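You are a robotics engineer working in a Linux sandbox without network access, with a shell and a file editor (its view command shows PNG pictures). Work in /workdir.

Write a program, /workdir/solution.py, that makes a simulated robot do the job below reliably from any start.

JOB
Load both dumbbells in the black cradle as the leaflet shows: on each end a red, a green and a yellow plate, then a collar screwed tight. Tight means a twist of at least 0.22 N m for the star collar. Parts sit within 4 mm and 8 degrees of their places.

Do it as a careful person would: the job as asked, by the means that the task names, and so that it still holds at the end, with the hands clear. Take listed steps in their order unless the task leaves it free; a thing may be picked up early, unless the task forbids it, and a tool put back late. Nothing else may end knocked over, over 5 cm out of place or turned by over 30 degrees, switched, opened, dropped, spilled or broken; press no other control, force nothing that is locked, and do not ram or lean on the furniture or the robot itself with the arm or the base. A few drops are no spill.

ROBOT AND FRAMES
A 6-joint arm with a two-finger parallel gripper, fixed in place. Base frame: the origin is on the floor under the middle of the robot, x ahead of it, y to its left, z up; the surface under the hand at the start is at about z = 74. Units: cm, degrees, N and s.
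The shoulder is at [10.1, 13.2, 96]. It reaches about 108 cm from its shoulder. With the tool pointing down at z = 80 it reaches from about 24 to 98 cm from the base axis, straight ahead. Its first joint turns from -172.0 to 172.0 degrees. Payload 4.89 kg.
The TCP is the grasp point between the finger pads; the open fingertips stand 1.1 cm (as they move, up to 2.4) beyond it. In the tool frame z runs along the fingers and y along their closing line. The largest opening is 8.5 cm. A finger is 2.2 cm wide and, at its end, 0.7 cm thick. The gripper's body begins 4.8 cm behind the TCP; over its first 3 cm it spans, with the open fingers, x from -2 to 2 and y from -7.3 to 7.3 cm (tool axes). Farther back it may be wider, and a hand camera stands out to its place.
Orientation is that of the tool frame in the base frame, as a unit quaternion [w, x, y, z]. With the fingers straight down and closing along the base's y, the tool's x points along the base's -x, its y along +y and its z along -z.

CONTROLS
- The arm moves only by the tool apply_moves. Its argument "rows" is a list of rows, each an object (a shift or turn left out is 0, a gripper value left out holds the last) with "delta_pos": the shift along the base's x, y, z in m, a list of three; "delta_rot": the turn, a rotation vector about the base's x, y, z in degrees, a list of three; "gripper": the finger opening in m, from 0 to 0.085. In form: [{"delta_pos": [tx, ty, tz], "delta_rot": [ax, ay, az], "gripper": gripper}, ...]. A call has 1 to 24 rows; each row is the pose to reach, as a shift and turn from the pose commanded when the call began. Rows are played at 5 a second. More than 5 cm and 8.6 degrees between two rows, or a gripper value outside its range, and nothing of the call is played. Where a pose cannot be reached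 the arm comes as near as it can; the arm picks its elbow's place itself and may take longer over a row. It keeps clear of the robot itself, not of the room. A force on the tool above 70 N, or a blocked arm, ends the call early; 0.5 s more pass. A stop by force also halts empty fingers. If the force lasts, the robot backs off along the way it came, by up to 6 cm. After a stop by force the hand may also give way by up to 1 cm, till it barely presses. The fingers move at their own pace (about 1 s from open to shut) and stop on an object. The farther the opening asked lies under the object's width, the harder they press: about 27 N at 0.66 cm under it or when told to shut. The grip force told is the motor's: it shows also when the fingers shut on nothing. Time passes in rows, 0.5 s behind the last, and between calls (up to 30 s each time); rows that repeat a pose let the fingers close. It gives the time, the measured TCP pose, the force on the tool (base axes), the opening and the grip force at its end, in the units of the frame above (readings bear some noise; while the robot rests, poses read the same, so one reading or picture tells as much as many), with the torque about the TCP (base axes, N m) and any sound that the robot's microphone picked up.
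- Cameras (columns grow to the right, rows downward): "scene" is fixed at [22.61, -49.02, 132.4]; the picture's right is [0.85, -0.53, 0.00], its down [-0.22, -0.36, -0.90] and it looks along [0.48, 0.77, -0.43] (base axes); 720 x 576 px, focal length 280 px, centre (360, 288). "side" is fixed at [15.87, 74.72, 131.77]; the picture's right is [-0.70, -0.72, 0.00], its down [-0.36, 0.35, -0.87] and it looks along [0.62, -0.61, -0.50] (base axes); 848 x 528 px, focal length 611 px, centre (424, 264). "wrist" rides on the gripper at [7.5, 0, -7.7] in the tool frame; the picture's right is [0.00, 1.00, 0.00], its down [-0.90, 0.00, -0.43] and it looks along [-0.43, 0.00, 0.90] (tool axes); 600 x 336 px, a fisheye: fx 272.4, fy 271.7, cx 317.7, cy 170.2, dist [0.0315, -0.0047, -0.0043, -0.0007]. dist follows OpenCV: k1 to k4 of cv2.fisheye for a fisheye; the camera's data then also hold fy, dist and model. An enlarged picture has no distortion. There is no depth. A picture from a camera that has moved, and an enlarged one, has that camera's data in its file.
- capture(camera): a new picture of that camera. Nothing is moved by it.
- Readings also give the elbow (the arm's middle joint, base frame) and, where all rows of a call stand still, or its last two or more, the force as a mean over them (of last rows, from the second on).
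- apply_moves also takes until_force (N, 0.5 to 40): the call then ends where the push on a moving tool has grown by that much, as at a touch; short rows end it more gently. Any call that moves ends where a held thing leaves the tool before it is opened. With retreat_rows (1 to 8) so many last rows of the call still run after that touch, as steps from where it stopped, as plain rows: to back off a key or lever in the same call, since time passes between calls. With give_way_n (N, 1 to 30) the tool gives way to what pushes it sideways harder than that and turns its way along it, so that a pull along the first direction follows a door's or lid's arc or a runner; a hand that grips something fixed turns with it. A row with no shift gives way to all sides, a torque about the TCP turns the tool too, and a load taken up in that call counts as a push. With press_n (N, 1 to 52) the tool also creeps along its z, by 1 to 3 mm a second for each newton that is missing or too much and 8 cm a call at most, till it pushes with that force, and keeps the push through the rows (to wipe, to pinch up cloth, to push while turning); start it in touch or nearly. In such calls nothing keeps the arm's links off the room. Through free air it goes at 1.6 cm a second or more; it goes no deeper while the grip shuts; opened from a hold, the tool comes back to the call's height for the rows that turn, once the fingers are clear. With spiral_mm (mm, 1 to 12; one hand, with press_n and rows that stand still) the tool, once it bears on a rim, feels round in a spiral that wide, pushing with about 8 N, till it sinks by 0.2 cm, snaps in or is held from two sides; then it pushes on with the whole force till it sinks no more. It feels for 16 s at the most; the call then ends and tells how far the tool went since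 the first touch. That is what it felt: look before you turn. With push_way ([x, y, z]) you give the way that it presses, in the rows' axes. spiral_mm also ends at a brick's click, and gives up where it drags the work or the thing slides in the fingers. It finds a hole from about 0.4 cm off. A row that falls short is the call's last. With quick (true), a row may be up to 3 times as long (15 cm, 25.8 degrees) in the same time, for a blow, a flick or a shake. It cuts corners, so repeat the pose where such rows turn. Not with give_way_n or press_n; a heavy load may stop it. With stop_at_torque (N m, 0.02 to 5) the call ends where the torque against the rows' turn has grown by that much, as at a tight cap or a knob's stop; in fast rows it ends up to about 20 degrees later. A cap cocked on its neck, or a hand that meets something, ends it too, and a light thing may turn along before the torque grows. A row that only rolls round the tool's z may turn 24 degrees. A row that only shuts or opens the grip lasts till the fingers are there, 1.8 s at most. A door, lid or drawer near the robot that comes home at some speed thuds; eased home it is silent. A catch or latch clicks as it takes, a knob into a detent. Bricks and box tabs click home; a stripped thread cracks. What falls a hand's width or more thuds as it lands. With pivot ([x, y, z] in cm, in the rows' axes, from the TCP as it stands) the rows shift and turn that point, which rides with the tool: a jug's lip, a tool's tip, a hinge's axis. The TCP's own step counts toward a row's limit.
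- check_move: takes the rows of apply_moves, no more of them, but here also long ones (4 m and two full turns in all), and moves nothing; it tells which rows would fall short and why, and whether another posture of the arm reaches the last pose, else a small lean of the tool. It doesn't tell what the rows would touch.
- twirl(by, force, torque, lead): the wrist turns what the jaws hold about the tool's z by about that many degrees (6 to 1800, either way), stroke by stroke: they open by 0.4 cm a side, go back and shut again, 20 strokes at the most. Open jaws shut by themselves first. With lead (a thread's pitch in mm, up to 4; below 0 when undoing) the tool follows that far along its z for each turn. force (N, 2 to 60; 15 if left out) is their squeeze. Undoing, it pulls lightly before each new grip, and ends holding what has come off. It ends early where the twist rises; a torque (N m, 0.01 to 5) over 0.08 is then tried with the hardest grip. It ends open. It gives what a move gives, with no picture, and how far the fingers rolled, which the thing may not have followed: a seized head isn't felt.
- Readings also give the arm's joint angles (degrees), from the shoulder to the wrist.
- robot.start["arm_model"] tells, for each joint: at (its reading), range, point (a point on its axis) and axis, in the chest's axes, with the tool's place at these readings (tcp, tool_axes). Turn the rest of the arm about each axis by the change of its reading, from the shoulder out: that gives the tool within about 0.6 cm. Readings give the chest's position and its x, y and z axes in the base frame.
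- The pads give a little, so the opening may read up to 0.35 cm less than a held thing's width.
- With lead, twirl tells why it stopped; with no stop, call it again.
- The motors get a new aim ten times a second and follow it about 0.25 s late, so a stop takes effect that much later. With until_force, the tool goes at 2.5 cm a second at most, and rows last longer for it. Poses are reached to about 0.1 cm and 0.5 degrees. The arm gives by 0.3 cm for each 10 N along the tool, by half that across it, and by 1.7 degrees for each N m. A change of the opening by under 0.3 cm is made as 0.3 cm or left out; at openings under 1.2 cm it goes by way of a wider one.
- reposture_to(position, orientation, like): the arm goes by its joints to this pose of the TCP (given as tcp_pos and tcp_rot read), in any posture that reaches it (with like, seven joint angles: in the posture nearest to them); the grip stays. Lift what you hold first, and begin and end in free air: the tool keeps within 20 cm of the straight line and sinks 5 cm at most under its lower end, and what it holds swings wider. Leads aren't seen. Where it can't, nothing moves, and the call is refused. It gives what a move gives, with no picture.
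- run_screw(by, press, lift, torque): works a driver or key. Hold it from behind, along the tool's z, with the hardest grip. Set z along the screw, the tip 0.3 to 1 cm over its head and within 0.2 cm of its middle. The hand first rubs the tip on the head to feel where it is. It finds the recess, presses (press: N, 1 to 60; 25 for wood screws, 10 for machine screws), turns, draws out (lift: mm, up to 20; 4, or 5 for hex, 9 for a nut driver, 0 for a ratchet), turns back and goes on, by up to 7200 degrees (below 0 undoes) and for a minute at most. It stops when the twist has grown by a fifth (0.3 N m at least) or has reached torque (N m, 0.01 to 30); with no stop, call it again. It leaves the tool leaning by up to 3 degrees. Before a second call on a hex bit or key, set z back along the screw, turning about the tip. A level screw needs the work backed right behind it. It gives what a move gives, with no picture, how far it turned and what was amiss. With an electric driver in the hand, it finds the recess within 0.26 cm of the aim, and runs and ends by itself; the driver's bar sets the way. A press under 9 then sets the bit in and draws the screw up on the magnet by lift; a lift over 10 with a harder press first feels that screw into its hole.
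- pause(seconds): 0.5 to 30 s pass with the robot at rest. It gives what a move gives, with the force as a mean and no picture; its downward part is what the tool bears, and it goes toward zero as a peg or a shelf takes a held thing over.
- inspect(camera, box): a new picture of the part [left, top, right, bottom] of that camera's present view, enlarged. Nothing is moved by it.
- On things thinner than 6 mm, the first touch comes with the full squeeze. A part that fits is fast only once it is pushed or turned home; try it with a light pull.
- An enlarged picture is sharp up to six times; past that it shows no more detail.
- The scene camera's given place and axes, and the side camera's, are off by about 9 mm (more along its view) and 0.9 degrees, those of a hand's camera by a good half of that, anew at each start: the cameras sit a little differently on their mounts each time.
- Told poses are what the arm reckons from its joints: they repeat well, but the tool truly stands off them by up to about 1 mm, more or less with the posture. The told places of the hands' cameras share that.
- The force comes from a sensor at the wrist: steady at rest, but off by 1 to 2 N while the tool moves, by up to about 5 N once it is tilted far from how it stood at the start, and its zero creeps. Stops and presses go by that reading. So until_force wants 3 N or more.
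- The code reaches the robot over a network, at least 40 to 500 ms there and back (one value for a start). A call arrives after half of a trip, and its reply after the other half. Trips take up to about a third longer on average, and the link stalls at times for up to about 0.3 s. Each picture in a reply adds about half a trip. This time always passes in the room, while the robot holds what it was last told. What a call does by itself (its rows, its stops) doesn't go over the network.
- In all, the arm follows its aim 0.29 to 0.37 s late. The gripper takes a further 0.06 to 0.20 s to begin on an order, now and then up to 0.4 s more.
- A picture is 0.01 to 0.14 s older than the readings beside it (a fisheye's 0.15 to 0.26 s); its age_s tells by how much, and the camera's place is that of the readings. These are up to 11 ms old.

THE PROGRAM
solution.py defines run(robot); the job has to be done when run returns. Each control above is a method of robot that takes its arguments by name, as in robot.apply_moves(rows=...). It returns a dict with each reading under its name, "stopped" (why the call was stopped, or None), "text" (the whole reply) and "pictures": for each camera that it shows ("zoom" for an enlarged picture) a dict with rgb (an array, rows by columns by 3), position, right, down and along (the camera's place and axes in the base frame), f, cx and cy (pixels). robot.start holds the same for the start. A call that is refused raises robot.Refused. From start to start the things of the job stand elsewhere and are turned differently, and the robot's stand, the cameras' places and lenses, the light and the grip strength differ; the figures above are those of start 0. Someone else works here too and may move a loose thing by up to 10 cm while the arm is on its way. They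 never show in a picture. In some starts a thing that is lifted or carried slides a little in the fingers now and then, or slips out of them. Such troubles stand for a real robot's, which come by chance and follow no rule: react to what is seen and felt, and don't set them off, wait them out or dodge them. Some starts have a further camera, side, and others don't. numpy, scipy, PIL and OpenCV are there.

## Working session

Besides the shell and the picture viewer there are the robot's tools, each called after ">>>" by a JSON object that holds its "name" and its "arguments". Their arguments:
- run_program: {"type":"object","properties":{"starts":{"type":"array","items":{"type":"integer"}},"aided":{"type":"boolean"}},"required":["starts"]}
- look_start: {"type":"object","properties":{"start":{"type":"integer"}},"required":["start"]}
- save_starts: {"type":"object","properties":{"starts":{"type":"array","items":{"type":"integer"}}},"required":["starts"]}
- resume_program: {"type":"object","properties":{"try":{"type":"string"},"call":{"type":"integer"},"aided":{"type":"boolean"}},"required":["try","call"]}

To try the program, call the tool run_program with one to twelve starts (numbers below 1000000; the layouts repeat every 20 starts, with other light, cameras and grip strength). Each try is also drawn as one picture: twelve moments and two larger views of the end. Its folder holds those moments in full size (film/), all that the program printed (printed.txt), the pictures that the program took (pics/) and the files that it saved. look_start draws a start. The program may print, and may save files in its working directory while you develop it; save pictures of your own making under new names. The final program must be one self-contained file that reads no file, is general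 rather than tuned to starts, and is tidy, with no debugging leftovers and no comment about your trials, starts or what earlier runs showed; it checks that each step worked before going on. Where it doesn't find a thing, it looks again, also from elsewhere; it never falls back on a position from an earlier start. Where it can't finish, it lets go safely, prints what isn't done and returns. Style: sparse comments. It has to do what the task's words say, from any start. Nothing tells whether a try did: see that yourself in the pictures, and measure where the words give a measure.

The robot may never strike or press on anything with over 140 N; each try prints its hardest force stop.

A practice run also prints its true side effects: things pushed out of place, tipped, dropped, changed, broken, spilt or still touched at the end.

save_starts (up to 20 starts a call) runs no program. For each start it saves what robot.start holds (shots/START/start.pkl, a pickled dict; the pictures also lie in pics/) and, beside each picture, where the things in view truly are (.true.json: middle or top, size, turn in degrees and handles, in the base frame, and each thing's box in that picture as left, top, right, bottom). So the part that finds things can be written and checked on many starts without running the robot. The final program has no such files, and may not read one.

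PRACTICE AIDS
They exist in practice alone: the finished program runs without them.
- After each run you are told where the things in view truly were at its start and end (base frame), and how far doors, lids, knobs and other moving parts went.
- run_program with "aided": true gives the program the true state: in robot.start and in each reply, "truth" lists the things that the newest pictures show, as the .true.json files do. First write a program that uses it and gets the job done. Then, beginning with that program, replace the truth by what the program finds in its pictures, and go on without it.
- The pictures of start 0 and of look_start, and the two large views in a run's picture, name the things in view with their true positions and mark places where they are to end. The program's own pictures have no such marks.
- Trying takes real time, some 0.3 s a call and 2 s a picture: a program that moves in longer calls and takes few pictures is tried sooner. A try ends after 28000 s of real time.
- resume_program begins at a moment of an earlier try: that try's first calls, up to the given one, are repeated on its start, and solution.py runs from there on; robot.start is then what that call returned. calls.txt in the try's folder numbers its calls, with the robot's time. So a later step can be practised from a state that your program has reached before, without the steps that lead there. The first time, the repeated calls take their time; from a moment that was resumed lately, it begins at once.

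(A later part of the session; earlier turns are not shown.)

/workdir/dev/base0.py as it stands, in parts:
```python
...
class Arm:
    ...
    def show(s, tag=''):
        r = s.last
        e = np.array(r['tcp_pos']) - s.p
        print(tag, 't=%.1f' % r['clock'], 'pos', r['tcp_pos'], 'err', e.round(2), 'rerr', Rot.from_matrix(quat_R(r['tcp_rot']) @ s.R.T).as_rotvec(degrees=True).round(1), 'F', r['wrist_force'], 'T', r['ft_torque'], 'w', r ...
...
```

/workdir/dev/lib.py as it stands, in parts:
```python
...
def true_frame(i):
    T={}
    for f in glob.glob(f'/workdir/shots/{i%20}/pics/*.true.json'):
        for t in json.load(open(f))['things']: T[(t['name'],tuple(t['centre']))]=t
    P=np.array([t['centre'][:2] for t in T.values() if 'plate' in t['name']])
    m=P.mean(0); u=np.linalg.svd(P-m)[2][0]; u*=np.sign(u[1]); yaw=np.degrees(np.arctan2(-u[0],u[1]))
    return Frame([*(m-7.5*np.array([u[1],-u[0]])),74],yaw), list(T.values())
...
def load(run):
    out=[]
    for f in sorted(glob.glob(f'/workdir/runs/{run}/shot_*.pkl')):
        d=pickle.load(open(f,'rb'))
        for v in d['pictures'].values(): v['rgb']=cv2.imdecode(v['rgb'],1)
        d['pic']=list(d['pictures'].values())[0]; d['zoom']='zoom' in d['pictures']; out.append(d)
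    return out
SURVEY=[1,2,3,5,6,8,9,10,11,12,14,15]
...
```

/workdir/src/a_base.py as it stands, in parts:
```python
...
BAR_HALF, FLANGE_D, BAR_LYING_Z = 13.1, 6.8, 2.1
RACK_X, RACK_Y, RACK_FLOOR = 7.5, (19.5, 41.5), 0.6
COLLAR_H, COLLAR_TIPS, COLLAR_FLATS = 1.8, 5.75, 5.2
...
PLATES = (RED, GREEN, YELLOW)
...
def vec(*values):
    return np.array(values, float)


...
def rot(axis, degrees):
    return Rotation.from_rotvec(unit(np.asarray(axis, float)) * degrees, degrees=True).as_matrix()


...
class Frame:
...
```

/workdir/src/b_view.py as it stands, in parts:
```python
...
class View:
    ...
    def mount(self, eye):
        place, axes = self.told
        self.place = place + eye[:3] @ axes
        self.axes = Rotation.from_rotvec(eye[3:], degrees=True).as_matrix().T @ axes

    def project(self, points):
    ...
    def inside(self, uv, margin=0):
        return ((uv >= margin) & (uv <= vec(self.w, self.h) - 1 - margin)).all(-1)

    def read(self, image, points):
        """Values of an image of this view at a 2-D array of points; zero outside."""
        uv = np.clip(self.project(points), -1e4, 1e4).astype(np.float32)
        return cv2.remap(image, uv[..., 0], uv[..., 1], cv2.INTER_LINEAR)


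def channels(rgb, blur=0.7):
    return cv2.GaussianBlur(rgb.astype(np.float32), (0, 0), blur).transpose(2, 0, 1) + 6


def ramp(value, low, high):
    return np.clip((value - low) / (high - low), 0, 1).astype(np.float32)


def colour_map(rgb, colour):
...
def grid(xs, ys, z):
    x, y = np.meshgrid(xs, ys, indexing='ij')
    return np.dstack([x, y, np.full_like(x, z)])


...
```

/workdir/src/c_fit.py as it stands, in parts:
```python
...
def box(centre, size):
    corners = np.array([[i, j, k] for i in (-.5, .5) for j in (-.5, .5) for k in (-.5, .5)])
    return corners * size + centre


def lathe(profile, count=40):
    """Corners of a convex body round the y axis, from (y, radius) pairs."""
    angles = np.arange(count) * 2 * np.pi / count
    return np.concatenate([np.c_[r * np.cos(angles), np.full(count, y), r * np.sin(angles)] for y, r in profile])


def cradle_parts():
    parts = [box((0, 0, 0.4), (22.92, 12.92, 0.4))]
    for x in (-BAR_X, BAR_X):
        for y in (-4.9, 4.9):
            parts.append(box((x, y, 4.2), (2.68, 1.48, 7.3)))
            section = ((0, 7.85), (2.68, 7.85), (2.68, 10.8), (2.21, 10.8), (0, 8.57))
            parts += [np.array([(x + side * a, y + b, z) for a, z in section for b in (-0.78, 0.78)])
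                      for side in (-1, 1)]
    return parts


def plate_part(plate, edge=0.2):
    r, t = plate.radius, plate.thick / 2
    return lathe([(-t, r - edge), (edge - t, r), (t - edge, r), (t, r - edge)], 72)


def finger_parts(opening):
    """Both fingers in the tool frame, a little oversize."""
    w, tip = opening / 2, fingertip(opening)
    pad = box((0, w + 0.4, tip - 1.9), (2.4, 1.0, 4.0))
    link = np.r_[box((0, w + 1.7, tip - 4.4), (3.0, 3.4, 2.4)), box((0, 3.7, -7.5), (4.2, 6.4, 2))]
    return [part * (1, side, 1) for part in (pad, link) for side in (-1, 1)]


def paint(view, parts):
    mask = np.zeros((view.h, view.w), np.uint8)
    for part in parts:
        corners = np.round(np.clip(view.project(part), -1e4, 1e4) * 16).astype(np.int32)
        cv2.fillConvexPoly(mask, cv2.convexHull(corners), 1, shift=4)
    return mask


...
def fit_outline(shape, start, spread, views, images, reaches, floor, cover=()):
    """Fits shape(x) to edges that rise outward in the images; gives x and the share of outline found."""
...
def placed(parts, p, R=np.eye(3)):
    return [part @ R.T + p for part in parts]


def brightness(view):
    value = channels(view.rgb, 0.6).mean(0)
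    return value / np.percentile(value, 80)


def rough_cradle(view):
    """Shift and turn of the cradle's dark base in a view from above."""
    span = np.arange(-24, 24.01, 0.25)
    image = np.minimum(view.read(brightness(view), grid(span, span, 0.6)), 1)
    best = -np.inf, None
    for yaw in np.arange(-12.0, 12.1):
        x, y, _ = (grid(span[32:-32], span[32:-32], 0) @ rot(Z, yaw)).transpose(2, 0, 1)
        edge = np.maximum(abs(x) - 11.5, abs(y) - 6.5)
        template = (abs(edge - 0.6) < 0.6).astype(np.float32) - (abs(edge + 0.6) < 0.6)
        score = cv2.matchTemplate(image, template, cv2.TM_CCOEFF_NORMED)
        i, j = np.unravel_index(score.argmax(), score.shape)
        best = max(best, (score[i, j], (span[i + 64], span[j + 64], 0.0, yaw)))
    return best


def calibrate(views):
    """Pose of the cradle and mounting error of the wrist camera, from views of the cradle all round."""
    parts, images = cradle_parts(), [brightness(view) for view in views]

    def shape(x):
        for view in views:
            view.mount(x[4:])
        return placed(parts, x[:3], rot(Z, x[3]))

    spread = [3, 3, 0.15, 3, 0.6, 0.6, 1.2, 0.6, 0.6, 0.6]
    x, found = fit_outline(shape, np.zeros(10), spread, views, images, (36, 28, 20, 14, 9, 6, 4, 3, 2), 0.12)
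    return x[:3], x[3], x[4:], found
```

```bash
cd /workdir && python3 - <<'E'
import re
p='src/c_fit.py'; s=open(p).read()
s=s.replace("box((0, 0, 0.4), (22.92, 12.92, 0.4))","box((0, 0, 0.365), (22.97, 12.98, 0.33))")
s=s.replace("((0, 7.85), (2.68, 7.85), (2.68, 10.8), (2.21, 10.8), (0, 8.57))","((0, 7.83), (2.68, 7.83), (2.68, 10.78), (2.23, 10.78), (0, 8.55))")
s=s.replace('''def finger_parts(opening):''','''def bar_parts():
    rod = lathe([(-BAR_HALF, 1.05), (0.2 - BAR_HALF, 1.25), (BAR_HALF - 0.2, 1.25), (BAR_HALF, 1.05)], 24)
    flanges = [lathe([(side * 6.0, 2.42), (side * FLANGE_D, 2.42)], 6) for side in (-1, 1)]
    return [rod, lathe([(-6, 1.4), (6, 1.4)], 24), *flanges]


def collar_parts():
    """A collar round the z axis, with a knob on the x axis."""
    h, upright = COLLAR_H / 2, rot(X, 90)
    knob = lathe([(-h, 0.4), (0.2 - h, 0.58), (h - 0.2, 0.58), (h, 0.4)], 16) @ upright.T + 2.3 * X
    return [lathe([(-h, 2.1), (h, 2.1)]) @ upright.T] + [knob @ rot(Z, 60 * k).T for k in range(6)]


def finger_parts(opening):''')
i=s.index('def rough_cradle')
open('src/c_fit.py','w').write(s[:i].rstrip()+'\n\n\n')
open('src/d_find.py','w').write('# ---------------------------------------------------------------- finding things\n\n'+s[i:s.index('def calibrate')]+'''def calibrate(views, eye, reaches):
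    """Pose of the cradle and mounting error of the wrist camera, from views of the cradle all round."""
    parts, images = cradle_parts(), [brightness(view) for view in views]

    def shape(x):
        for view in views:
            view.mount(x[4:])
        return placed(parts, x[:3], rot(Z, x[3]))

    spread = [3, 3, 0.15, 3, 0.6, 0.6, 1.2, 0.6, 0.6, 0.6]
    x, found = fit_outline(shape, [0, 0, 0, 0, *eye], spread, views, images, reaches, 0.12)
    return x[:3], x[3], x[4:], found


def warmth(view):
    r, _, b = channels(view.rgb)
    return np.log(r / b)


def table_warmth(view):
    points = grid(np.arange(-24, 0, 0.5), np.arange(-40, 40, 0.5), 0)
    values = view.read(warmth(view), points)[view.inside(view.project(points), 5)]
    return float(np.percentile(values, 60)) + 0.01


def surfaces(view, wood):
    """Maps of bare steel and of the wooden table, told apart by their warmth."""
    r, g, b = channels(view.rgb)
    cold, tint = wood - np.log(r / b), abs(np.log(g * g / r / b))
    plain = ramp(tint, 0.5, 0.3) * (1 - paint(view, view.fingers))
    return ramp(cold, 0.08, 0.22) * plain, ramp(abs(cold), 0.2, 0.08) * plain * ramp(r, 25, 40)


class Plan:
    """Steel and table as a view shows them, laid out flat at one height."""
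    cell = 0.25
    xs, ys = np.arange(-42, 36, cell), np.arange(-58, 58, cell)

    def __init__(self, view, wood, z):
        self.steel, self.table = (view.read(m, grid(self.xs, self.ys, z)) for m in surfaces(view, wood))

    def patch(self, half):
        span = np.arange(-half, half + 0.01, self.cell)
        return grid(span, span, 0)

    @staticmethod
    def mean(image, region):
        return cv2.filter2D(image, -1, region.astype(np.float32) / region.sum(), borderType=cv2.BORDER_CONSTANT)

    def peaks(self, score, least, apart):
        tops = (score >= least) & (score == ndimage.maximum_filter(score, int(apart / self.cell)))
        return [(score[i, j], i, j) for i, j in np.argwhere(tops)]


def spot_collars(view, wood):
    """Likely collars lying on the table, as (score, position)."""
    plan = Plan(view, wood, 1.4)
    r = np.linalg.norm(plan.patch(4), axis=2)
    ring = plan.mean(plan.steel, (r > 1.45) & (r < 2.1))
    score = (ring - plan.mean(plan.steel, r < 0.6)) * plan.mean(plan.table, (r > 3.1) & (r < 4))
    return [(s, vec(plan.xs[i], plan.ys[j], COLLAR_H / 2)) for s, i, j in plan.peaks(score, 0.25, 6)]


def spot_bars(view, wood):
    """Likely bars lying on the table, as (score, position, yaw)."""
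    plan, yaws, scores = Plan(view, wood, BAR_LYING_Z), np.arange(-90, 90, 4.0), []
    for yaw in yaws:
        x, y, _ = abs(plan.patch(15) @ rot(Z, yaw)).transpose(2, 0, 1)
        score = plan.mean(plan.steel, (x < 0.9) & (y < 12.5)) ** 2
        for side in (-1, 1):
            across = side * (plan.patch(15) @ rot(Z, yaw))[..., 0]
            score *= np.sqrt(plan.mean(plan.table, (across > 1.9) & (across < 3.2) & (y < 12.5)).clip(0))
        scores.append(score * (1 - 0.3 * plan.mean(plan.steel, (x < 0.9) & (y > 13.3) & (y < 14.8))))
    best, which = np.max(scores, 0), np.argmax(scores, 0)
    return [(s, vec(plan.xs[i], plan.ys[j], BAR_LYING_Z), yaws[which[i, j]]) for s, i, j in plan.peaks(best, 0.35, 9)]


def fit_lying(view, wood, parts, p, yaw, reaches):
    """Position, yaw and share found of a steel part on the table."""
    def shape(x):
        return placed(parts, (x[0], x[1], p[2]), rot(Z, x[2]))

    image = ramp(warmth(view), wood - 0.4, wood + 0.03)
    x, found = fit_outline(shape, [p[0], p[1], yaw], [1, 1, 15], [view], [image], reaches, 0.15)
    return vec(x[0], x[1], p[2]), x[2], found


def knob_yaw(view, image, p, R=np.eye(3)):
    """Turn of a collar's knobs and how clearly they show."""
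    angles = np.radians(np.arange(0, 360, 3.0))
    ring = np.array([np.c_[r * np.cos(angles), r * np.sin(angles), 0 * angles + 0.6] for r in (2.4, 2.55, 2.7)])
    wave = (view.read(image, ring @ R.T + p) * np.exp(6j * angles)).mean()
    return np.degrees(np.angle(wave)) / 6, abs(wave)


def fit_collar(view, wood, p):
    yaw, clear = knob_yaw(view, surfaces(view, wood)[0], p)
    p, yaw, found = fit_lying(view, wood, collar_parts(), p, yaw, (5, 3, 2, 2))
    return p, yaw, found, clear


def spot_plates(view, plate, side):
    """Likely places of plates of one colour in a rack, as (score, position)."""
    image, body, scores = colour_map(view.rgb, plate.colour), plate_part(plate), []
    ys = side * np.arange(RACK_Y[0] - 2, RACK_Y[1] + 2.1, 0.25)
    arc = np.radians(np.arange(-75, 30, 5.0))
    rim = np.c_[np.sin(arc), 0 * arc, np.cos(arc)] * plate.radius + (RACK_X, 0, RACK_FLOOR + plate.radius)
    seen = view.read(image, rim + ys[:, None, None] * Y).mean(1)
    for y in ys:
        mask = paint(view, [body + (RACK_X, y, RACK_FLOOR + plate.radius)])
        border = cv2.dilate(mask, np.ones((7, 7), np.uint8)) - mask
        scores.append(cv2.mean(image, mask)[0] - cv2.mean(image, border)[0])
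    scores = np.array(scores) * seen
    tops = (scores > 0.15) & (scores == ndimage.maximum_filter(scores, 23))
    return [(s, vec(RACK_X, y, RACK_FLOOR + plate.radius)) for s, y in zip(scores[tops], ys[tops])]


def fit_plate(view, plate, p, R, spread, reaches):
    """Centre, axes and share found of a plate whose axis is near R's y."""
    body = plate_part(plate)

    def axes(x):
        return R @ rot(X, x[3]) @ rot(Z, x[4])

    x, found = fit_outline(lambda x: placed([body], x[:3], axes(x)), [*p, 0, 0], spread, [view],
                           [-plate_shade(view, plate)], reaches, 0.15)
    return x[:3], axes(x), found


def plate_shade(view, plate):
    r, g, b = np.log(channels(view.rgb))
    if plate.colour == 'red':
        return ramp(r - g, 0.15, 1.1)
    if plate.colour == 'green':
        return ramp(g - r, -0.05, 0.7)
    return ramp(g - b, 0.2, 1.2) * ramp(g - r, -0.7, -0.4)


def find_leaflet(view, wood):
    """Middle of the foot of the leaflet's board behind the cradle, and its yaw."""
    plan, best = Plan(view, wood, 0), (-1, None, None)
    allowed = (plan.xs[:, None] > 11) & (abs(plan.ys) < 20)
    for yaw in np.arange(-30, 31, 2.0):
        x, y, _ = (plan.patch(21) @ rot(Z, yaw)).transpose(2, 0, 1)
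        front, board = ((side * x > 0.1) & (side * x < 1.3) & (abs(y) < 21) for side in (-1, 1))
        score = (plan.mean(plan.table, front) - plan.mean(plan.table, board)) * allowed
        i, j = np.unravel_index(score.argmax(), score.shape)
        if score[i, j] > best[0]:
            best = score[i, j], vec(plan.xs[i], plan.ys[j], 0), yaw
    return best


''')
E
cd dev && cat > t11.py <<'E'
from lib import *
C=pickle.load(open('cal.pkl','rb')); ims=[]
for i in SURVEY:
    S=load(f'011_start{i}'); F=Frame(*C[i][:2]); eye=C[i][2]; _,T=true_frame(i)
    V=[(s['tag'],view(s,F,eye)) for s in S if not s['zoom']]
    wood=table_warmth(V[0][1]); t=time.time()
    cs=sorted([c for tag,v in V if tag!='rack' for c in spot_collars(v,wood)],key=lambda c:-c[0]); K=[]
    for s,p in cs:
        if all(np.linalg.norm(p-q)>3 for _,q in K): K.append((s,p))
    t1=time.time()
    bs=sorted([c for tag,v in V if tag in('top','side') for c in spot_bars(v,wood)],key=lambda c:-c[0]); B=[]
    for s,p,y in bs:
        if all(np.linalg.norm(p-q)>4 for _,q,_ in B): B.append((s,p,y))
    t2=time.time()
    L=find_leaflet(V[3][1],wood); t3=time.time()
    P=[(pl.colour[0],round(float(s),2),p[1]) for (tag,v),side in zip(V[-2:],(1,-1)) for pl in PLATES for s,p in spot_plates(v,pl,side)]
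    print(i,'%.1f %.1f %.1f %.1f'%(t1-t,t2-t1,t3-t2,time.time()-t3),[('%.2f'%s,*p[:2].tolist()) for s,p in K]);print('   ',[('%.2f'%s,*p[:2].tolist(),int(y)) for s,p,y in B],'%.2f'%L[0],L[1],L[2]); print('   ',' '.join('%s%.2f@%.1f'%p for p in P))
E
python3 t11.py
```

```text
1 0.2 2.3 0.3 0.2 [('0.99', 3.0, 12.75), ('0.99', 4.25, -10.25), ('0.99', -17.75, 0.25), ('0.98', -4.25, 36.25), ('0.42', 13.75, -14.5), ('0.41', 14.0, 14.5), ('0.39', 14.25, 2.25), ('0.38', 11.75, 4.5), ('0.37', 11.75, -4.75), ('0.37', 8.5, -48.25), ('0.36', -2.75, -31.75), ('0.36', -3.5, 14.5), ('0.35', -4.5, -16.75), ('0.35', -2.75, -35.75), ('0.34', 7.75, -4.75), ('0.34', -6.25, -34.25), ('0.34', -14.75, 15.25), ('0.33', 15.75, -7.75), ('0.33', -15.25, 36.75), ('0.33', -17.75, 15.0), ('0.32', -18.5, 36.75), ('0.32', -8.0, -12.5), ('0.31', 14.0, 7.5), ('0.31', -6.5, 10.25), ('0.31', -18.25, 18.75), ('0.30', -9.5, -7.0), ('0.30', -7.0, 14.75), ('0.29', -6.75, 5.0), ('0.29', -14.75, 21.25), ('0.29', 5.75, -19.75), ('0.29', -9.75, 6.75), ('0.28', 0.5, -13.5), ('0.28', -4.25, -6.75), ('0.28', 11.75, -8.25), ('0.27', 5.25, -41.5), ('0.27', 14.25, -2.5), ('0.26', 21.75, 35.25), ('0.26', -3.75, -20.25), ('0.26', 24.0, -7.25), ('0.26', -7.75, -17.75), ('0.26', -4.0, 6.75), ('0.25', 14.5, 10.75)]
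    [('0.95', -16.75, 25.5, 2), ('0.94', -5.5, -23.5, 6), ('0.43', -8.0, -8.5, 14), ('0.40', -16.5, 17.25, 2), ('0.40', -8.0, 1.25, -18), ('0.39', 9.0, -1.75, -66), ('0.38', 8.0, 3.0, -18), ('0.37', -5.75, 7.25, -30), ('0.36', 2.5, 5.0, -86)] 0.94 [20.25 11.    0.  ] 4.0
    r0.80@19.5 r0.79@37.2 g0.75@28.2 g0.69@41.8 y0.73@23.8 y0.83@32.8 r0.89@-28.2 r0.80@-32.8 g0.69@-23.8 g0.65@-37.2 y0.65@-19.5 y0.65@-41.5
2 0.2 2.3 0.3 0.2 [('1.00', -5.5, 32.25), ('1.00', -2.0, -18.0), ('0.99', 12.0, -10.75), ('0.99', -2.75, 13.75), ('0.42', 13.25, 14.75), ('0.40', 14.0, -14.25), ('0.37', 14.5, -2.25), ('0.36', 11.75, 4.5), ('0.34', -18.0, 7.0), ('0.34', 11.75, -4.5), ('0.34', -4.75, 16.25), ('0.33', -14.0, -24.0), ('0.33', -16.5, 31.75), ('0.33', -14.0, 28.75), ('0.33', -17.5, -21.75), ('0.32', 9.5, -49.75), ('0.32', -6.5, -10.25), ('0.32', 15.0, 8.0), ('0.32', -11.75, -41.25), ('0.30', -7.0, 10.5), ('0.30', -17.0, 12.5), ('0.30', -17.0, -26.25), ('0.30', -20.25, 12.75), ('0.29', -9.75, 6.75), ('0.29', 18.0, -12.75), ('0.29', 5.75, -19.75), ('0.29', 9.0, 10.75), ('0.29', -14.75, -43.25), ('0.29', 11.25, 8.0), ('0.29', -13.5, -28.0), ('0.28', 19.75, -4.5), ('0.28', 5.25, -41.5), ('0.28', 18.0, 13.75), ('0.27', 0.5, -13.25), ('0.27', 18.75, 5.0), ('0.27', -4.75, 6.25), ('0.27', -9.75, -7.0), ('0.27', -21.0, 9.0), ('0.27', 7.75, 4.75), ('0.26', 2.75, 6.75), ('0.26', -20.0, 17.75), ('0.26', 10.0, -13.5), ('0.26', -14.5, 22.75), ('0.26', 5.0, -23.5), ('0.25', 5.0, -7.0), ('0.25', -12.25, 4.0), ('0.25', -15.75, -39.75)]
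    [('0.93', -17.5, 18.75, -10), ('0.89', -14.5, -32.75, 6), ('0.47', -7.0, 4.25, -22), ('0.42', -6.0, -6.75, 30), ('0.39', 10.25, 8.75, -46), ('0.38', 8.25, 2.25, 66), ('0.37', 9.5, -7.0, 46), ('0.36', 2.5, -5.0, 86), ('0.35', 2.5, 5.25, -86)] 0.97 [21.5  2.5  0. ] 6.0
    r0.79@19.5 r0.78@37.2 g0.78@28.2 g0.69@41.8 y0.75@23.8 y0.79@33.0 r0.87@-28.2 r0.85@-32.8 g0.68@-23.8 g0.66@-37.5 y0.66@-19.5 y0.65@-41.8
3 0.2 2.4 0.3 0.2 [('1.00', -15.25, -13.5), ('0.98', 7.25, -12.0), ('0.98', -3.25, 34.25), ('0.88', -20.75, 18.25), ('0.39', 7.75, -4.75), ('0.36', 11.75, 4.75), ('0.36', 13.25, 14.5), ('0.36', 12.0, -4.5), ('0.35', -4.0, 14.5), ('0.35', 0.0, -13.0), ('0.35', -12.0, -42.25), ('0.34', -9.25, 22.0), ('0.34', -3.75, -14.25), ('0.33', -15.5, -21.75), ('0.33', 15.0, 7.75), ('0.33', -18.5, -22.5), ('0.32', -17.25, -26.5), ('0.32', -8.5, -43.0), ('0.32', 15.0, -7.5), ('0.32', 0.25, 13.75), ('0.32', -6.75, -5.0), ('0.32', -9.75, 41.75), ('0.32', -12.5, 19.0), ('0.31', -14.0, -26.0), ('0.31', -13.0, 41.5), ('0.31', 9.25, -50.25), ('0.31', 17.25, 4.75), ('0.30', -7.5, -14.0), ('0.30', -7.5, 14.5), ('0.30', 9.25, 10.0), ('0.30', -6.75, 5.0), ('0.30', -7.0, -9.75), ('0.29', -6.75, 10.5), ('0.29', 5.75, -19.75), ('0.29', 23.25, -24.25), ('0.28', -9.75, 7.0), ('0.28', -9.75, -7.0), ('0.28', 5.25, -41.5), ('0.27', -9.0, 27.75), ('0.26', 5.0, 6.75), ('0.26', 5.0, -37.5), ('0.25', -12.25, -4.5)]
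    [('0.96', -13.5, -31.75, 18), ('0.95', -11.25, 30.5, 2), ('0.43', -8.0, 1.5, -18), ('0.37', 8.25, 4.25, -18), ('0.37', 2.25, -5.0, 86), ('0.35', 2.5, 5.25, -86)] 0.94 [22.75 -6.5   0.  ] -6.0
    r0.81@19.5 r0.78@37.2 g0.73@28.2 g0.67@41.8 y0.75@23.8 y0.88@32.8 r0.87@-28.2 r0.89@-32.8 g0.66@-23.8 g0.66@-37.2 y0.68@-19.5 y0.67@-41.5
5 0.2 2.6 0.3 0.2 [('1.00', -17.5, 9.75), ('0.99', -11.25, -13.25), ('0.99', -3.0, 18.75), ('0.99', -8.0, -29.5), ('0.36', 11.75, 4.75), ('0.36', 11.75, -4.25), ('0.35', 13.5, 14.75), ('0.34', 8.0, -4.5), ('0.33', -17.5, -17.0), ('0.33', 0.25, -13.0), ('0.33', -4.0, -14.0), ('0.32', -10.0, 38.5), ('0.32', -13.5, 41.25), ('0.32', -9.25, 21.25), ('0.32', -12.5, 18.25), ('0.31', 17.5, -23.25), ('0.31', 9.25, -50.0), ('0.30', -17.5, -39.75), ('0.30', 9.0, -9.75), ('0.29', -9.75, 7.0), ('0.29', -17.5, -22.75), ('0.29', 5.25, -41.5), ('0.29', 9.0, 10.25), ('0.29', 5.25, -19.5), ('0.29', 11.25, -7.75), ('0.29', 14.25, -7.5), ('0.28', -7.0, 10.25), ('0.28', -12.75, 24.0), ('0.28', 11.25, 8.25), ('0.28', -9.25, 27.0), ('0.27', 13.5, -14.25), ('0.27', -20.5, -18.75), ('0.27', -20.75, -35.75), ('0.27', -7.75, 14.25), ('0.27', -8.5, -12.0), ('0.27', 15.25, 8.0), ('0.26', -11.5, -16.5), ('0.26', -9.75, -7.0), ('0.26', 5.0, 7.0), ('0.26', -20.75, -40.0), ('0.26', -4.25, -6.75), ('0.25', 13.75, 2.5)]
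    [('0.97', -11.5, 29.75, 2), ('0.89', -19.25, -27.25, -2), ('0.42', -6.25, 6.0, -26), ('0.41', 8.25, 4.25, -18), ('0.39', -5.75, -7.0, 30)] 0.96 [16.75 -4.25  0.  ] -4.0
    r0.80@19.5 r0.80@37.2 g0.76@28.2 g0.67@41.8 y0.76@23.8 y0.79@32.8 r0.84@-28.2 r0.88@-32.8 g0.70@-23.8 g0.71@-37.2 y0.65@-19.5 y0.67@-41.5
6 0.2 2.7 0.3 0.2 [('1.00', 13.5, -12.0), ('0.99', -1.75, -15.75), ('0.99', 12.0, 11.5), ('0.98', -5.5, 12.25), ('0.36', 7.75, 4.75), ('0.36', 11.75, -4.75), ('0.36', 13.75, 14.75), ('0.35', 11.5, 7.75), ('0.35', 11.75, 4.5), ('0.34', -12.25, -36.75), ('0.34', 13.5, -8.0), ('0.33', 18.5, 14.0), ('0.33', -13.5, 18.25), ('0.33', 14.0, -2.5), ('0.32', -11.75, -21.5), ('0.32', -13.0, 23.25), ('0.32', 0.0, 13.75), ('0.32', -11.5, 38.5), ('0.32', -11.5, -14.5), ('0.32', -15.0, -15.25), ('0.32', -3.75, 15.0), ('0.32', -16.75, 19.5), ('0.32', -14.5, 41.5), ('0.31', -15.5, -38.25), ('0.31', -6.75, -10.5), ('0.30', -7.5, 15.0), ('0.30', -16.5, 23.5), ('0.30', 24.25, -24.25), ('0.30', -15.0, -19.25), ('0.30', -6.75, -5.0), ('0.30', 13.75, -15.25), ('0.28', 5.75, -19.75), ('0.28', 5.25, -41.5), ('0.28', -6.75, 5.0), ('0.28', -9.75, 7.0), ('0.28', -10.0, -7.0), ('0.27', -7.75, -14.25), ('0.27', 18.75, 4.75), ('0.27', 9.5, -50.25), ('0.27', 4.75, 6.75), ('0.26', -15.5, -41.5), ('0.26', 28.0, 16.0), ('0.26', 9.0, 10.0), ('0.26', 19.0, -8.25)]
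    [('0.97', -13.5, -25.75, -2), ('0.95', -14.0, 30.0, -6), ('0.60', -13.75, -35.25, -2), ('0.45', -6.5, -6.0, 26), ('0.43', -6.75, 4.0, -22), ('0.39', 8.75, 7.0, -46), ('0.36', 2.5, -5.25, 86), ('0.35', 2.25, 5.0, -86)] 0.97 [21.25 -4.75  0.  ] 2.0
    r0.81@19.5 r0.80@37.2 g0.85@28.2 g0.69@41.8 y0.73@23.8 y0.79@32.8 r0.90@-28.2 r0.82@-32.8 g0.69@-23.8 g0.62@-37.5 y0.67@-19.5 y0.66@-41.8
8 0.2 2.5 0.3 0.2 [('1.00', -3.5, -28.5), ('0.99', -4.5, -13.25), ('0.99', 13.5, 12.5), ('0.79', -21.25, 7.75), ('0.37', 11.75, 4.5), ('0.36', 11.75, -4.75), ('0.36', -3.75, 22.25), ('0.36', 14.0, 2.25), ('0.35', 13.5, -14.5), ('0.34', -12.25, -34.75), ('0.34', -15.5, -13.5), ('0.33', 8.0, -4.5), ('0.33', -2.25, -15.75), ('0.33', 18.5, -5.0), ('0.33', 15.25, -7.75), ('0.32', 0.25, 13.25), ('0.32', -15.25, -33.5), ('0.32', -18.5, -12.5), ('0.31', -6.0, 19.75), ('0.31', 18.0, 4.75), ('0.31', -7.0, 23.0), ('0.31', -7.5, 39.25), ('0.31', -3.75, 14.5), ('0.31', 9.25, 10.25), ('0.30', -11.5, 41.5), ('0.30', 5.25, -19.75), ('0.29', -7.5, 14.25), ('0.29', -10.5, 37.75), ('0.29', 8.0, -47.75), ('0.29', -9.75, -7.0), ('0.29', 15.75, 15.75), ('0.28', -14.5, -18.0), ('0.28', -5.25, 28.25), ('0.28', -7.0, 9.75), ('0.28', -9.75, 7.0), ('0.28', 14.0, -2.5), ('0.27', 5.25, -41.5), ('0.27', -4.25, -6.75), ('0.27', -8.75, 43.25), ('0.27', -7.25, -14.75), ('0.27', 11.0, -8.0), ('0.26', -6.5, 5.0), ('0.26', -7.0, -10.0), ('0.26', -1.25, -12.75), ('0.26', -17.5, -22.0), ('0.26', 4.75, -7.0), ('0.25', -12.25, 5.0)]
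    [('0.92', -7.5, 30.5, 14), ('0.90', -15.25, -22.5, 10), ('0.46', -5.75, 20.75, 6), ('0.41', -5.75, 7.25, -30), ('0.41', -7.75, -2.5, 18), ('0.40', 8.0, 4.0, -22), ('0.37', 6.0, -2.5, -70), ('0.36', 2.25, 5.0, -86), ('0.36', 2.5, -5.25, 86)] 0.91 [24.  -4.5  0. ] 4.0
    r0.81@19.5 r0.81@37.2 g0.77@28.2 g0.69@41.8 y0.76@23.8 y0.83@32.8 r0.89@-28.2 r0.85@-32.8 g0.68@-23.8 g0.66@-37.2 y0.68@-19.5 y0.67@-41.5
9 0.2 2.4 0.3 0.2 [('1.00', -17.25, 7.25), ('1.00', -1.0, 11.25), ('0.99', 18.25, -11.0), ('0.70', -21.75, -22.5), ('0.39', 14.0, 14.5), ('0.37', 13.5, -14.0), ('0.37', 12.0, 4.75), ('0.37', 12.0, -4.75), ('0.35', -5.25, -13.25), ('0.34', -9.75, -31.25), ('0.34', -8.25, -12.5), ('0.33', 0.5, -13.25), ('0.33', -16.25, 16.25), ('0.33', -17.5, 37.5), ('0.33', -6.0, -16.75), ('0.32', -11.0, -35.5), ('0.32', -3.5, 14.5), ('0.32', 16.0, 7.5), ('0.32', -13.75, -33.5), ('0.32', -19.5, 14.5), ('0.30', -14.25, 38.5), ('0.29', 9.5, 10.75), ('0.29', -4.25, -6.5), ('0.29', -6.75, -9.75), ('0.29', 12.0, -8.0), ('0.29', -7.0, 14.5), ('0.29', -9.5, 6.75), ('0.29', 5.5, -19.75), ('0.29', -9.5, -7.0), ('0.28', -6.5, 10.5), ('0.28', -9.25, -16.5), ('0.27', 5.25, -41.5), ('0.26', -6.25, -20.5), ('0.26', 5.25, -55.25), ('0.26', 9.75, -10.5), ('0.26', 32.25, 14.25), ('0.25', -12.75, -28.0), ('0.25', 9.5, -50.0), ('0.25', -22.75, -19.0)]
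    [('0.95', -9.5, -23.0, -14), ('0.92', -17.0, 26.75, -6), ('0.52', -17.75, 17.75, -6), ('0.41', 6.0, 3.0, -34), ('0.39', -5.25, 7.5, -34), ('0.38', -8.0, -0.75, 18), ('0.35', 4.25, -5.25, 86)] 0.82 [25.   -6.25  0.  ] 2.0
    r0.78@19.5 r0.75@37.2 g0.74@28.2 g0.67@41.8 y0.73@23.8 y0.75@32.8 r0.87@-28.2 r0.78@-32.8 g0.61@-23.8 g0.63@-37.5 y0.64@-19.5 y0.65@-41.8
10 0.2 2.5 0.3 0.2 [('1.00', 16.75, 11.0), ('0.99', 3.75, 10.75), ('0.98', -12.25, -10.0), ('0.90', 6.75, -9.75), ('0.42', 13.25, -14.0), ('0.41', 8.0, 4.75), ('0.37', -3.75, -14.0), ('0.37', -4.0, 14.0), ('0.37', 11.75, 4.5), ('0.37', 11.75, -4.75), ('0.36', -6.25, -40.0), ('0.36', 13.75, 2.0), ('0.36', -2.75, -39.0), ('0.35', -7.75, 14.5), ('0.35', -8.0, -22.75), ('0.34', -5.25, 35.5), ('0.34', 14.0, -2.25), ('0.34', -9.25, -18.75), ('0.34', 13.25, 14.0), ('0.34', 17.75, -5.0), ('0.33', -8.75, 37.5), ('0.33', 0.0, -13.0), ('0.33', -6.75, 20.0), ('0.33', -10.25, 16.75), ('0.32', -5.0, 39.25), ('0.31', -12.25, -19.0), ('0.31', -7.0, 9.75), ('0.30', 0.0, 12.75), ('0.30', -11.0, -23.5), ('0.30', 9.5, -50.25), ('0.30', 13.25, -7.5), ('0.29', 5.5, -19.75), ('0.29', -10.25, 20.75), ('0.28', -9.75, 6.75), ('0.28', 9.0, 10.25), ('0.28', -4.5, -6.5), ('0.28', -4.5, 6.25), ('0.28', -7.5, -14.25), ('0.27', -10.0, 24.75), ('0.27', -10.0, -7.25), ('0.27', 27.25, -24.5), ('0.26', 5.25, -41.5), ('0.26', -6.25, -26.25), ('0.26', -9.0, -11.0), ('0.26', -6.25, 25.75), ('0.25', 5.5, -55.5), ('0.25', 26.25, -28.25)]
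    [('0.95', -7.5, -29.0, 18), ('0.93', -8.0, 27.0, -6), ('0.55', -8.5, 22.0, -6), ('0.43', -8.0, 0.25, -14), ('0.39', 5.75, -2.75, -70), ('0.36', -10.75, -8.25, -2), ('0.36', 5.5, 2.5, -34), ('0.36', 2.25, 5.0, -86)] 0.98 [25.   -5.75  0.  ] 0.0
    r0.80@19.5 r0.78@37.2 g0.82@28.2 g0.70@41.8 y0.73@23.8 y0.80@33.0 r0.85@-28.2 r0.82@-32.8 g0.67@-23.8 g0.62@-37.5 y0.65@-19.5 y0.64@-41.8
11 0.2 2.4 0.3 0.2 [('1.00', -7.0, 31.25), ('0.99', 15.25, -11.25), ('0.99', -7.25, 20.75), ('0.87', -20.75, -19.25), ('0.42', -4.0, -14.75), ('0.41', -4.25, 13.75), ('0.36', 11.75, -5.25), ('0.36', 11.75, 4.25), ('0.34', -15.25, 14.75), ('0.34', -8.75, -20.25), ('0.34', -0.25, -13.75), ('0.34', 13.0, 13.75), ('0.34', -0.25, 12.75), ('0.33', -15.5, 35.25), ('0.33', -12.0, -41.25), ('0.33', -7.0, 9.75), ('0.33', -11.25, -37.5), ('0.33', -6.75, -10.75), ('0.32', -7.0, 5.0), ('0.32', 17.5, 7.25), ('0.32', 9.25, 10.0), ('0.32', -18.25, 12.5), ('0.31', -11.75, -18.25), ('0.31', -15.0, -40.5), ('0.31', -18.5, 36.75), ('0.30', -9.75, -7.0), ('0.30', -4.75, -6.5), ('0.30', -12.25, -21.75), ('0.30', -7.5, 14.0), ('0.30', -18.5, 18.25), ('0.29', 12.75, -14.25), ('0.29', 5.5, -55.25), ('0.29', 5.25, -19.75), ('0.28', -7.5, -14.5), ('0.28', -8.75, -24.5), ('0.27', 10.0, 14.0), ('0.27', 5.0, -7.0), ('0.26', 5.0, -23.75), ('0.26', 32.25, 13.5), ('0.26', 9.5, -50.5), ('0.26', -10.25, -33.75), ('0.25', -12.25, -4.25), ('0.25', 25.0, -29.0), ('0.25', -12.25, 4.25)]
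    [('0.93', -16.75, 24.0, 2), ('0.90', -11.75, -28.5, -10), ('0.64', -12.5, -36.25, -10), ('0.52', -16.75, 18.5, -2), ('0.46', -8.0, -1.5, 18), ('0.38', 8.0, 4.5, -22), ('0.37', 2.25, 5.25, -90)] 0.85 [24.5 -7.5  0. ] 0.0
    r0.77@19.5 r0.75@37.2 g0.71@28.0 g0.69@41.8 y0.65@23.5 y0.75@32.8 r0.79@-28.2 r0.75@-33.0 g0.71@-23.8 g0.60@-37.5 y0.64@-19.5 y0.61@-41.8
12 0.2 2.5 0.3 0.2 [('1.00', -18.25, 27.5), ('1.00', -16.5, 8.0), ('1.00', -15.5, -22.5), ('0.99', 9.0, -12.5), ('0.40', 13.75, 14.5), ('0.37', -1.75, -16.0), ('0.37', 13.75, -14.25), ('0.36', 11.75, -4.5), ('0.36', 11.75, 4.5), ('0.36', -0.75, -31.0), ('0.35', 14.0, -2.25), ('0.35', -2.75, 17.0), ('0.34', -7.5, 35.25), ('0.34', -3.5, 20.5), ('0.34', -5.25, -15.5), ('0.33', -0.5, -35.5), ('0.33', -8.5, 40.0), ('0.33', 15.0, -7.5), ('0.33', 15.0, 7.5), ('0.32', 8.0, 4.5), ('0.32', -11.5, 37.5), ('0.32', -6.75, -10.0), ('0.32', -4.25, -35.25), ('0.30', 14.0, 2.5), ('0.30', -2.5, -13.0), ('0.30', 9.25, 10.5), ('0.29', -6.75, 10.25), ('0.29', 5.25, -55.25), ('0.28', 11.25, 8.0), ('0.28', 9.5, -50.25), ('0.28', -9.75, -7.0), ('0.28', -9.75, 6.75), ('0.28', -4.75, 24.75), ('0.27', 5.75, -19.75), ('0.27', -4.5, 6.25), ('0.27', -7.5, 14.25), ('0.26', 5.0, 6.75), ('0.26', -5.5, -19.0)]
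    [('0.90', -7.25, 27.75, 14), ('0.86', -3.25, -22.75, 2), ('0.63', -5.5, 22.0, 14), ('0.43', -5.5, 11.5, -6), ('0.38', -7.0, -4.0, 22), ('0.38', -7.0, 5.25, -18), ('0.38', 5.75, 2.75, -34), ('0.36', 2.5, -5.25, 86), ('0.36', 2.25, 5.0, -86)] 0.97 [24.    3.75  0.  ] 0.0
    r0.80@19.5 r0.78@37.2 g0.80@28.2 g0.69@41.8 y0.74@23.8 y0.80@33.0 r0.90@-28.2 r0.87@-32.8 g0.70@-23.8 g0.63@-37.5 y0.64@-19.5 y0.64@-41.5
14 0.2 2.5 0.3 0.2 [('0.99', 19.5, 0.75), ('0.99', -5.0, -27.0), ('0.97', -7.0, -10.75), ('0.96', 18.5, 33.0), ('0.43', 14.25, 14.5), ('0.36', -3.25, 14.5), ('0.35', 11.5, 4.25), ('0.35', -5.25, 34.25), ('0.34', 15.0, -8.0), ('0.33', 12.0, -4.75), ('0.33', 18.5, 13.25), ('0.33', -19.75, -23.5), ('0.33', -12.75, 13.25), ('0.33', -1.0, -14.25), ('0.33', -11.5, 17.5), ('0.33', 13.0, -15.25), ('0.33', 17.0, -14.25), ('0.33', -14.25, 19.25), ('0.32', 0.5, 13.25), ('0.32', -6.5, 10.25), ('0.32', -16.0, -42.0), ('0.31', -17.25, -20.25), ('0.31', 9.5, -15.75), ('0.31', -7.0, 14.25), ('0.31', -12.75, -39.75), ('0.31', -5.0, -15.25), ('0.29', 5.5, -19.75), ('0.28', -4.5, 6.5), ('0.28', 14.5, 2.5), ('0.28', -7.0, 4.75), ('0.28', -19.5, -28.0), ('0.27', 7.25, 5.0), ('0.27', -9.0, -13.25), ('0.27', 5.25, -55.25), ('0.26', 10.75, -8.0), ('0.26', 4.5, 6.75), ('0.26', 2.25, -7.0), ('0.26', -12.75, 24.5), ('0.25', -12.25, -4.25), ('0.25', -12.25, 4.25), ('0.25', 30.25, 27.0), ('0.25', 5.5, -41.5)]
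    [('0.95', -16.5, -31.25, 14), ('0.91', -10.25, 24.75, -22), ('0.44', -7.0, -4.5, 22), ('0.39', -13.25, 17.75, -22), ('0.39', -8.25, 1.5, -22), ('0.39', -5.75, 7.0, -30), ('0.36', 2.25, 5.0, -86)] 0.99 [25.75  2.5   0.  ] 0.0
    r0.81@19.2 r0.80@37.2 g0.77@28.2 g0.60@41.8 y0.69@23.5 y0.89@32.8 r0.91@-28.2 r0.87@-32.8 g0.60@-23.8 g0.60@-37.2 y0.67@-19.5 y0.67@-41.5
15 0.2 2.6 0.3 0.2 [('1.00', -17.75, -17.75), ('0.99', -3.5, -12.25), ('0.99', -5.0, 15.75), ('0.98', -7.75, 38.5), ('0.41', 13.5, 14.75), ('0.38', 13.0, -14.25), ('0.37', -4.25, -20.0), ('0.36', 13.75, 2.5), ('0.36', 11.25, -4.5), ('0.34', -8.0, -41.75), ('0.33', -5.0, -24.75), ('0.33', -7.75, -23.5), ('0.33', 15.25, 7.5), ('0.33', 10.0, 6.25), ('0.33', -17.25, 41.25), ('0.32', -18.25, 19.25), ('0.32', 0.0, -13.75), ('0.32', 7.75, -4.75), ('0.31', -11.25, -41.75), ('0.31', -15.0, 18.0), ('0.31', 19.25, 5.0), ('0.31', 13.25, -7.5), ('0.30', 9.5, 10.75), ('0.30', -14.0, 40.75), ('0.30', -7.0, 10.25), ('0.29', -7.5, -14.5), ('0.28', -4.5, 6.5), ('0.28', -5.25, -28.5), ('0.27', -10.0, 6.75), ('0.27', -9.75, -7.0), ('0.27', -6.75, -10.25), ('0.27', 9.5, -50.5), ('0.26', 5.5, -19.5), ('0.26', 18.25, -16.0), ('0.26', -4.75, -6.25), ('0.26', 2.25, 6.75), ('0.26', 5.5, -41.5), ('0.25', -12.25, -4.25), ('0.25', 4.75, -7.0), ('0.25', -18.5, 26.75)]
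    [('0.95', -16.25, 29.5, -2), ('0.94', -7.75, -31.0, -10), ('0.53', -6.25, -22.25, -10), ('0.45', -7.5, 3.25, -22), ('0.41', -6.75, -3.75, 22), ('0.39', 8.25, 4.5, -18), ('0.36', 2.25, -5.0, 86)] 0.86 [20.75  1.75  0.  ] -14.0
    r0.79@19.5 r0.77@37.2 g0.79@28.2 g0.66@41.8 y0.74@23.8 y0.81@33.0 r0.87@-28.2 r0.83@-32.8 g0.64@-23.8 g0.62@-37.5 y0.66@-19.5 y0.66@-41.8
```

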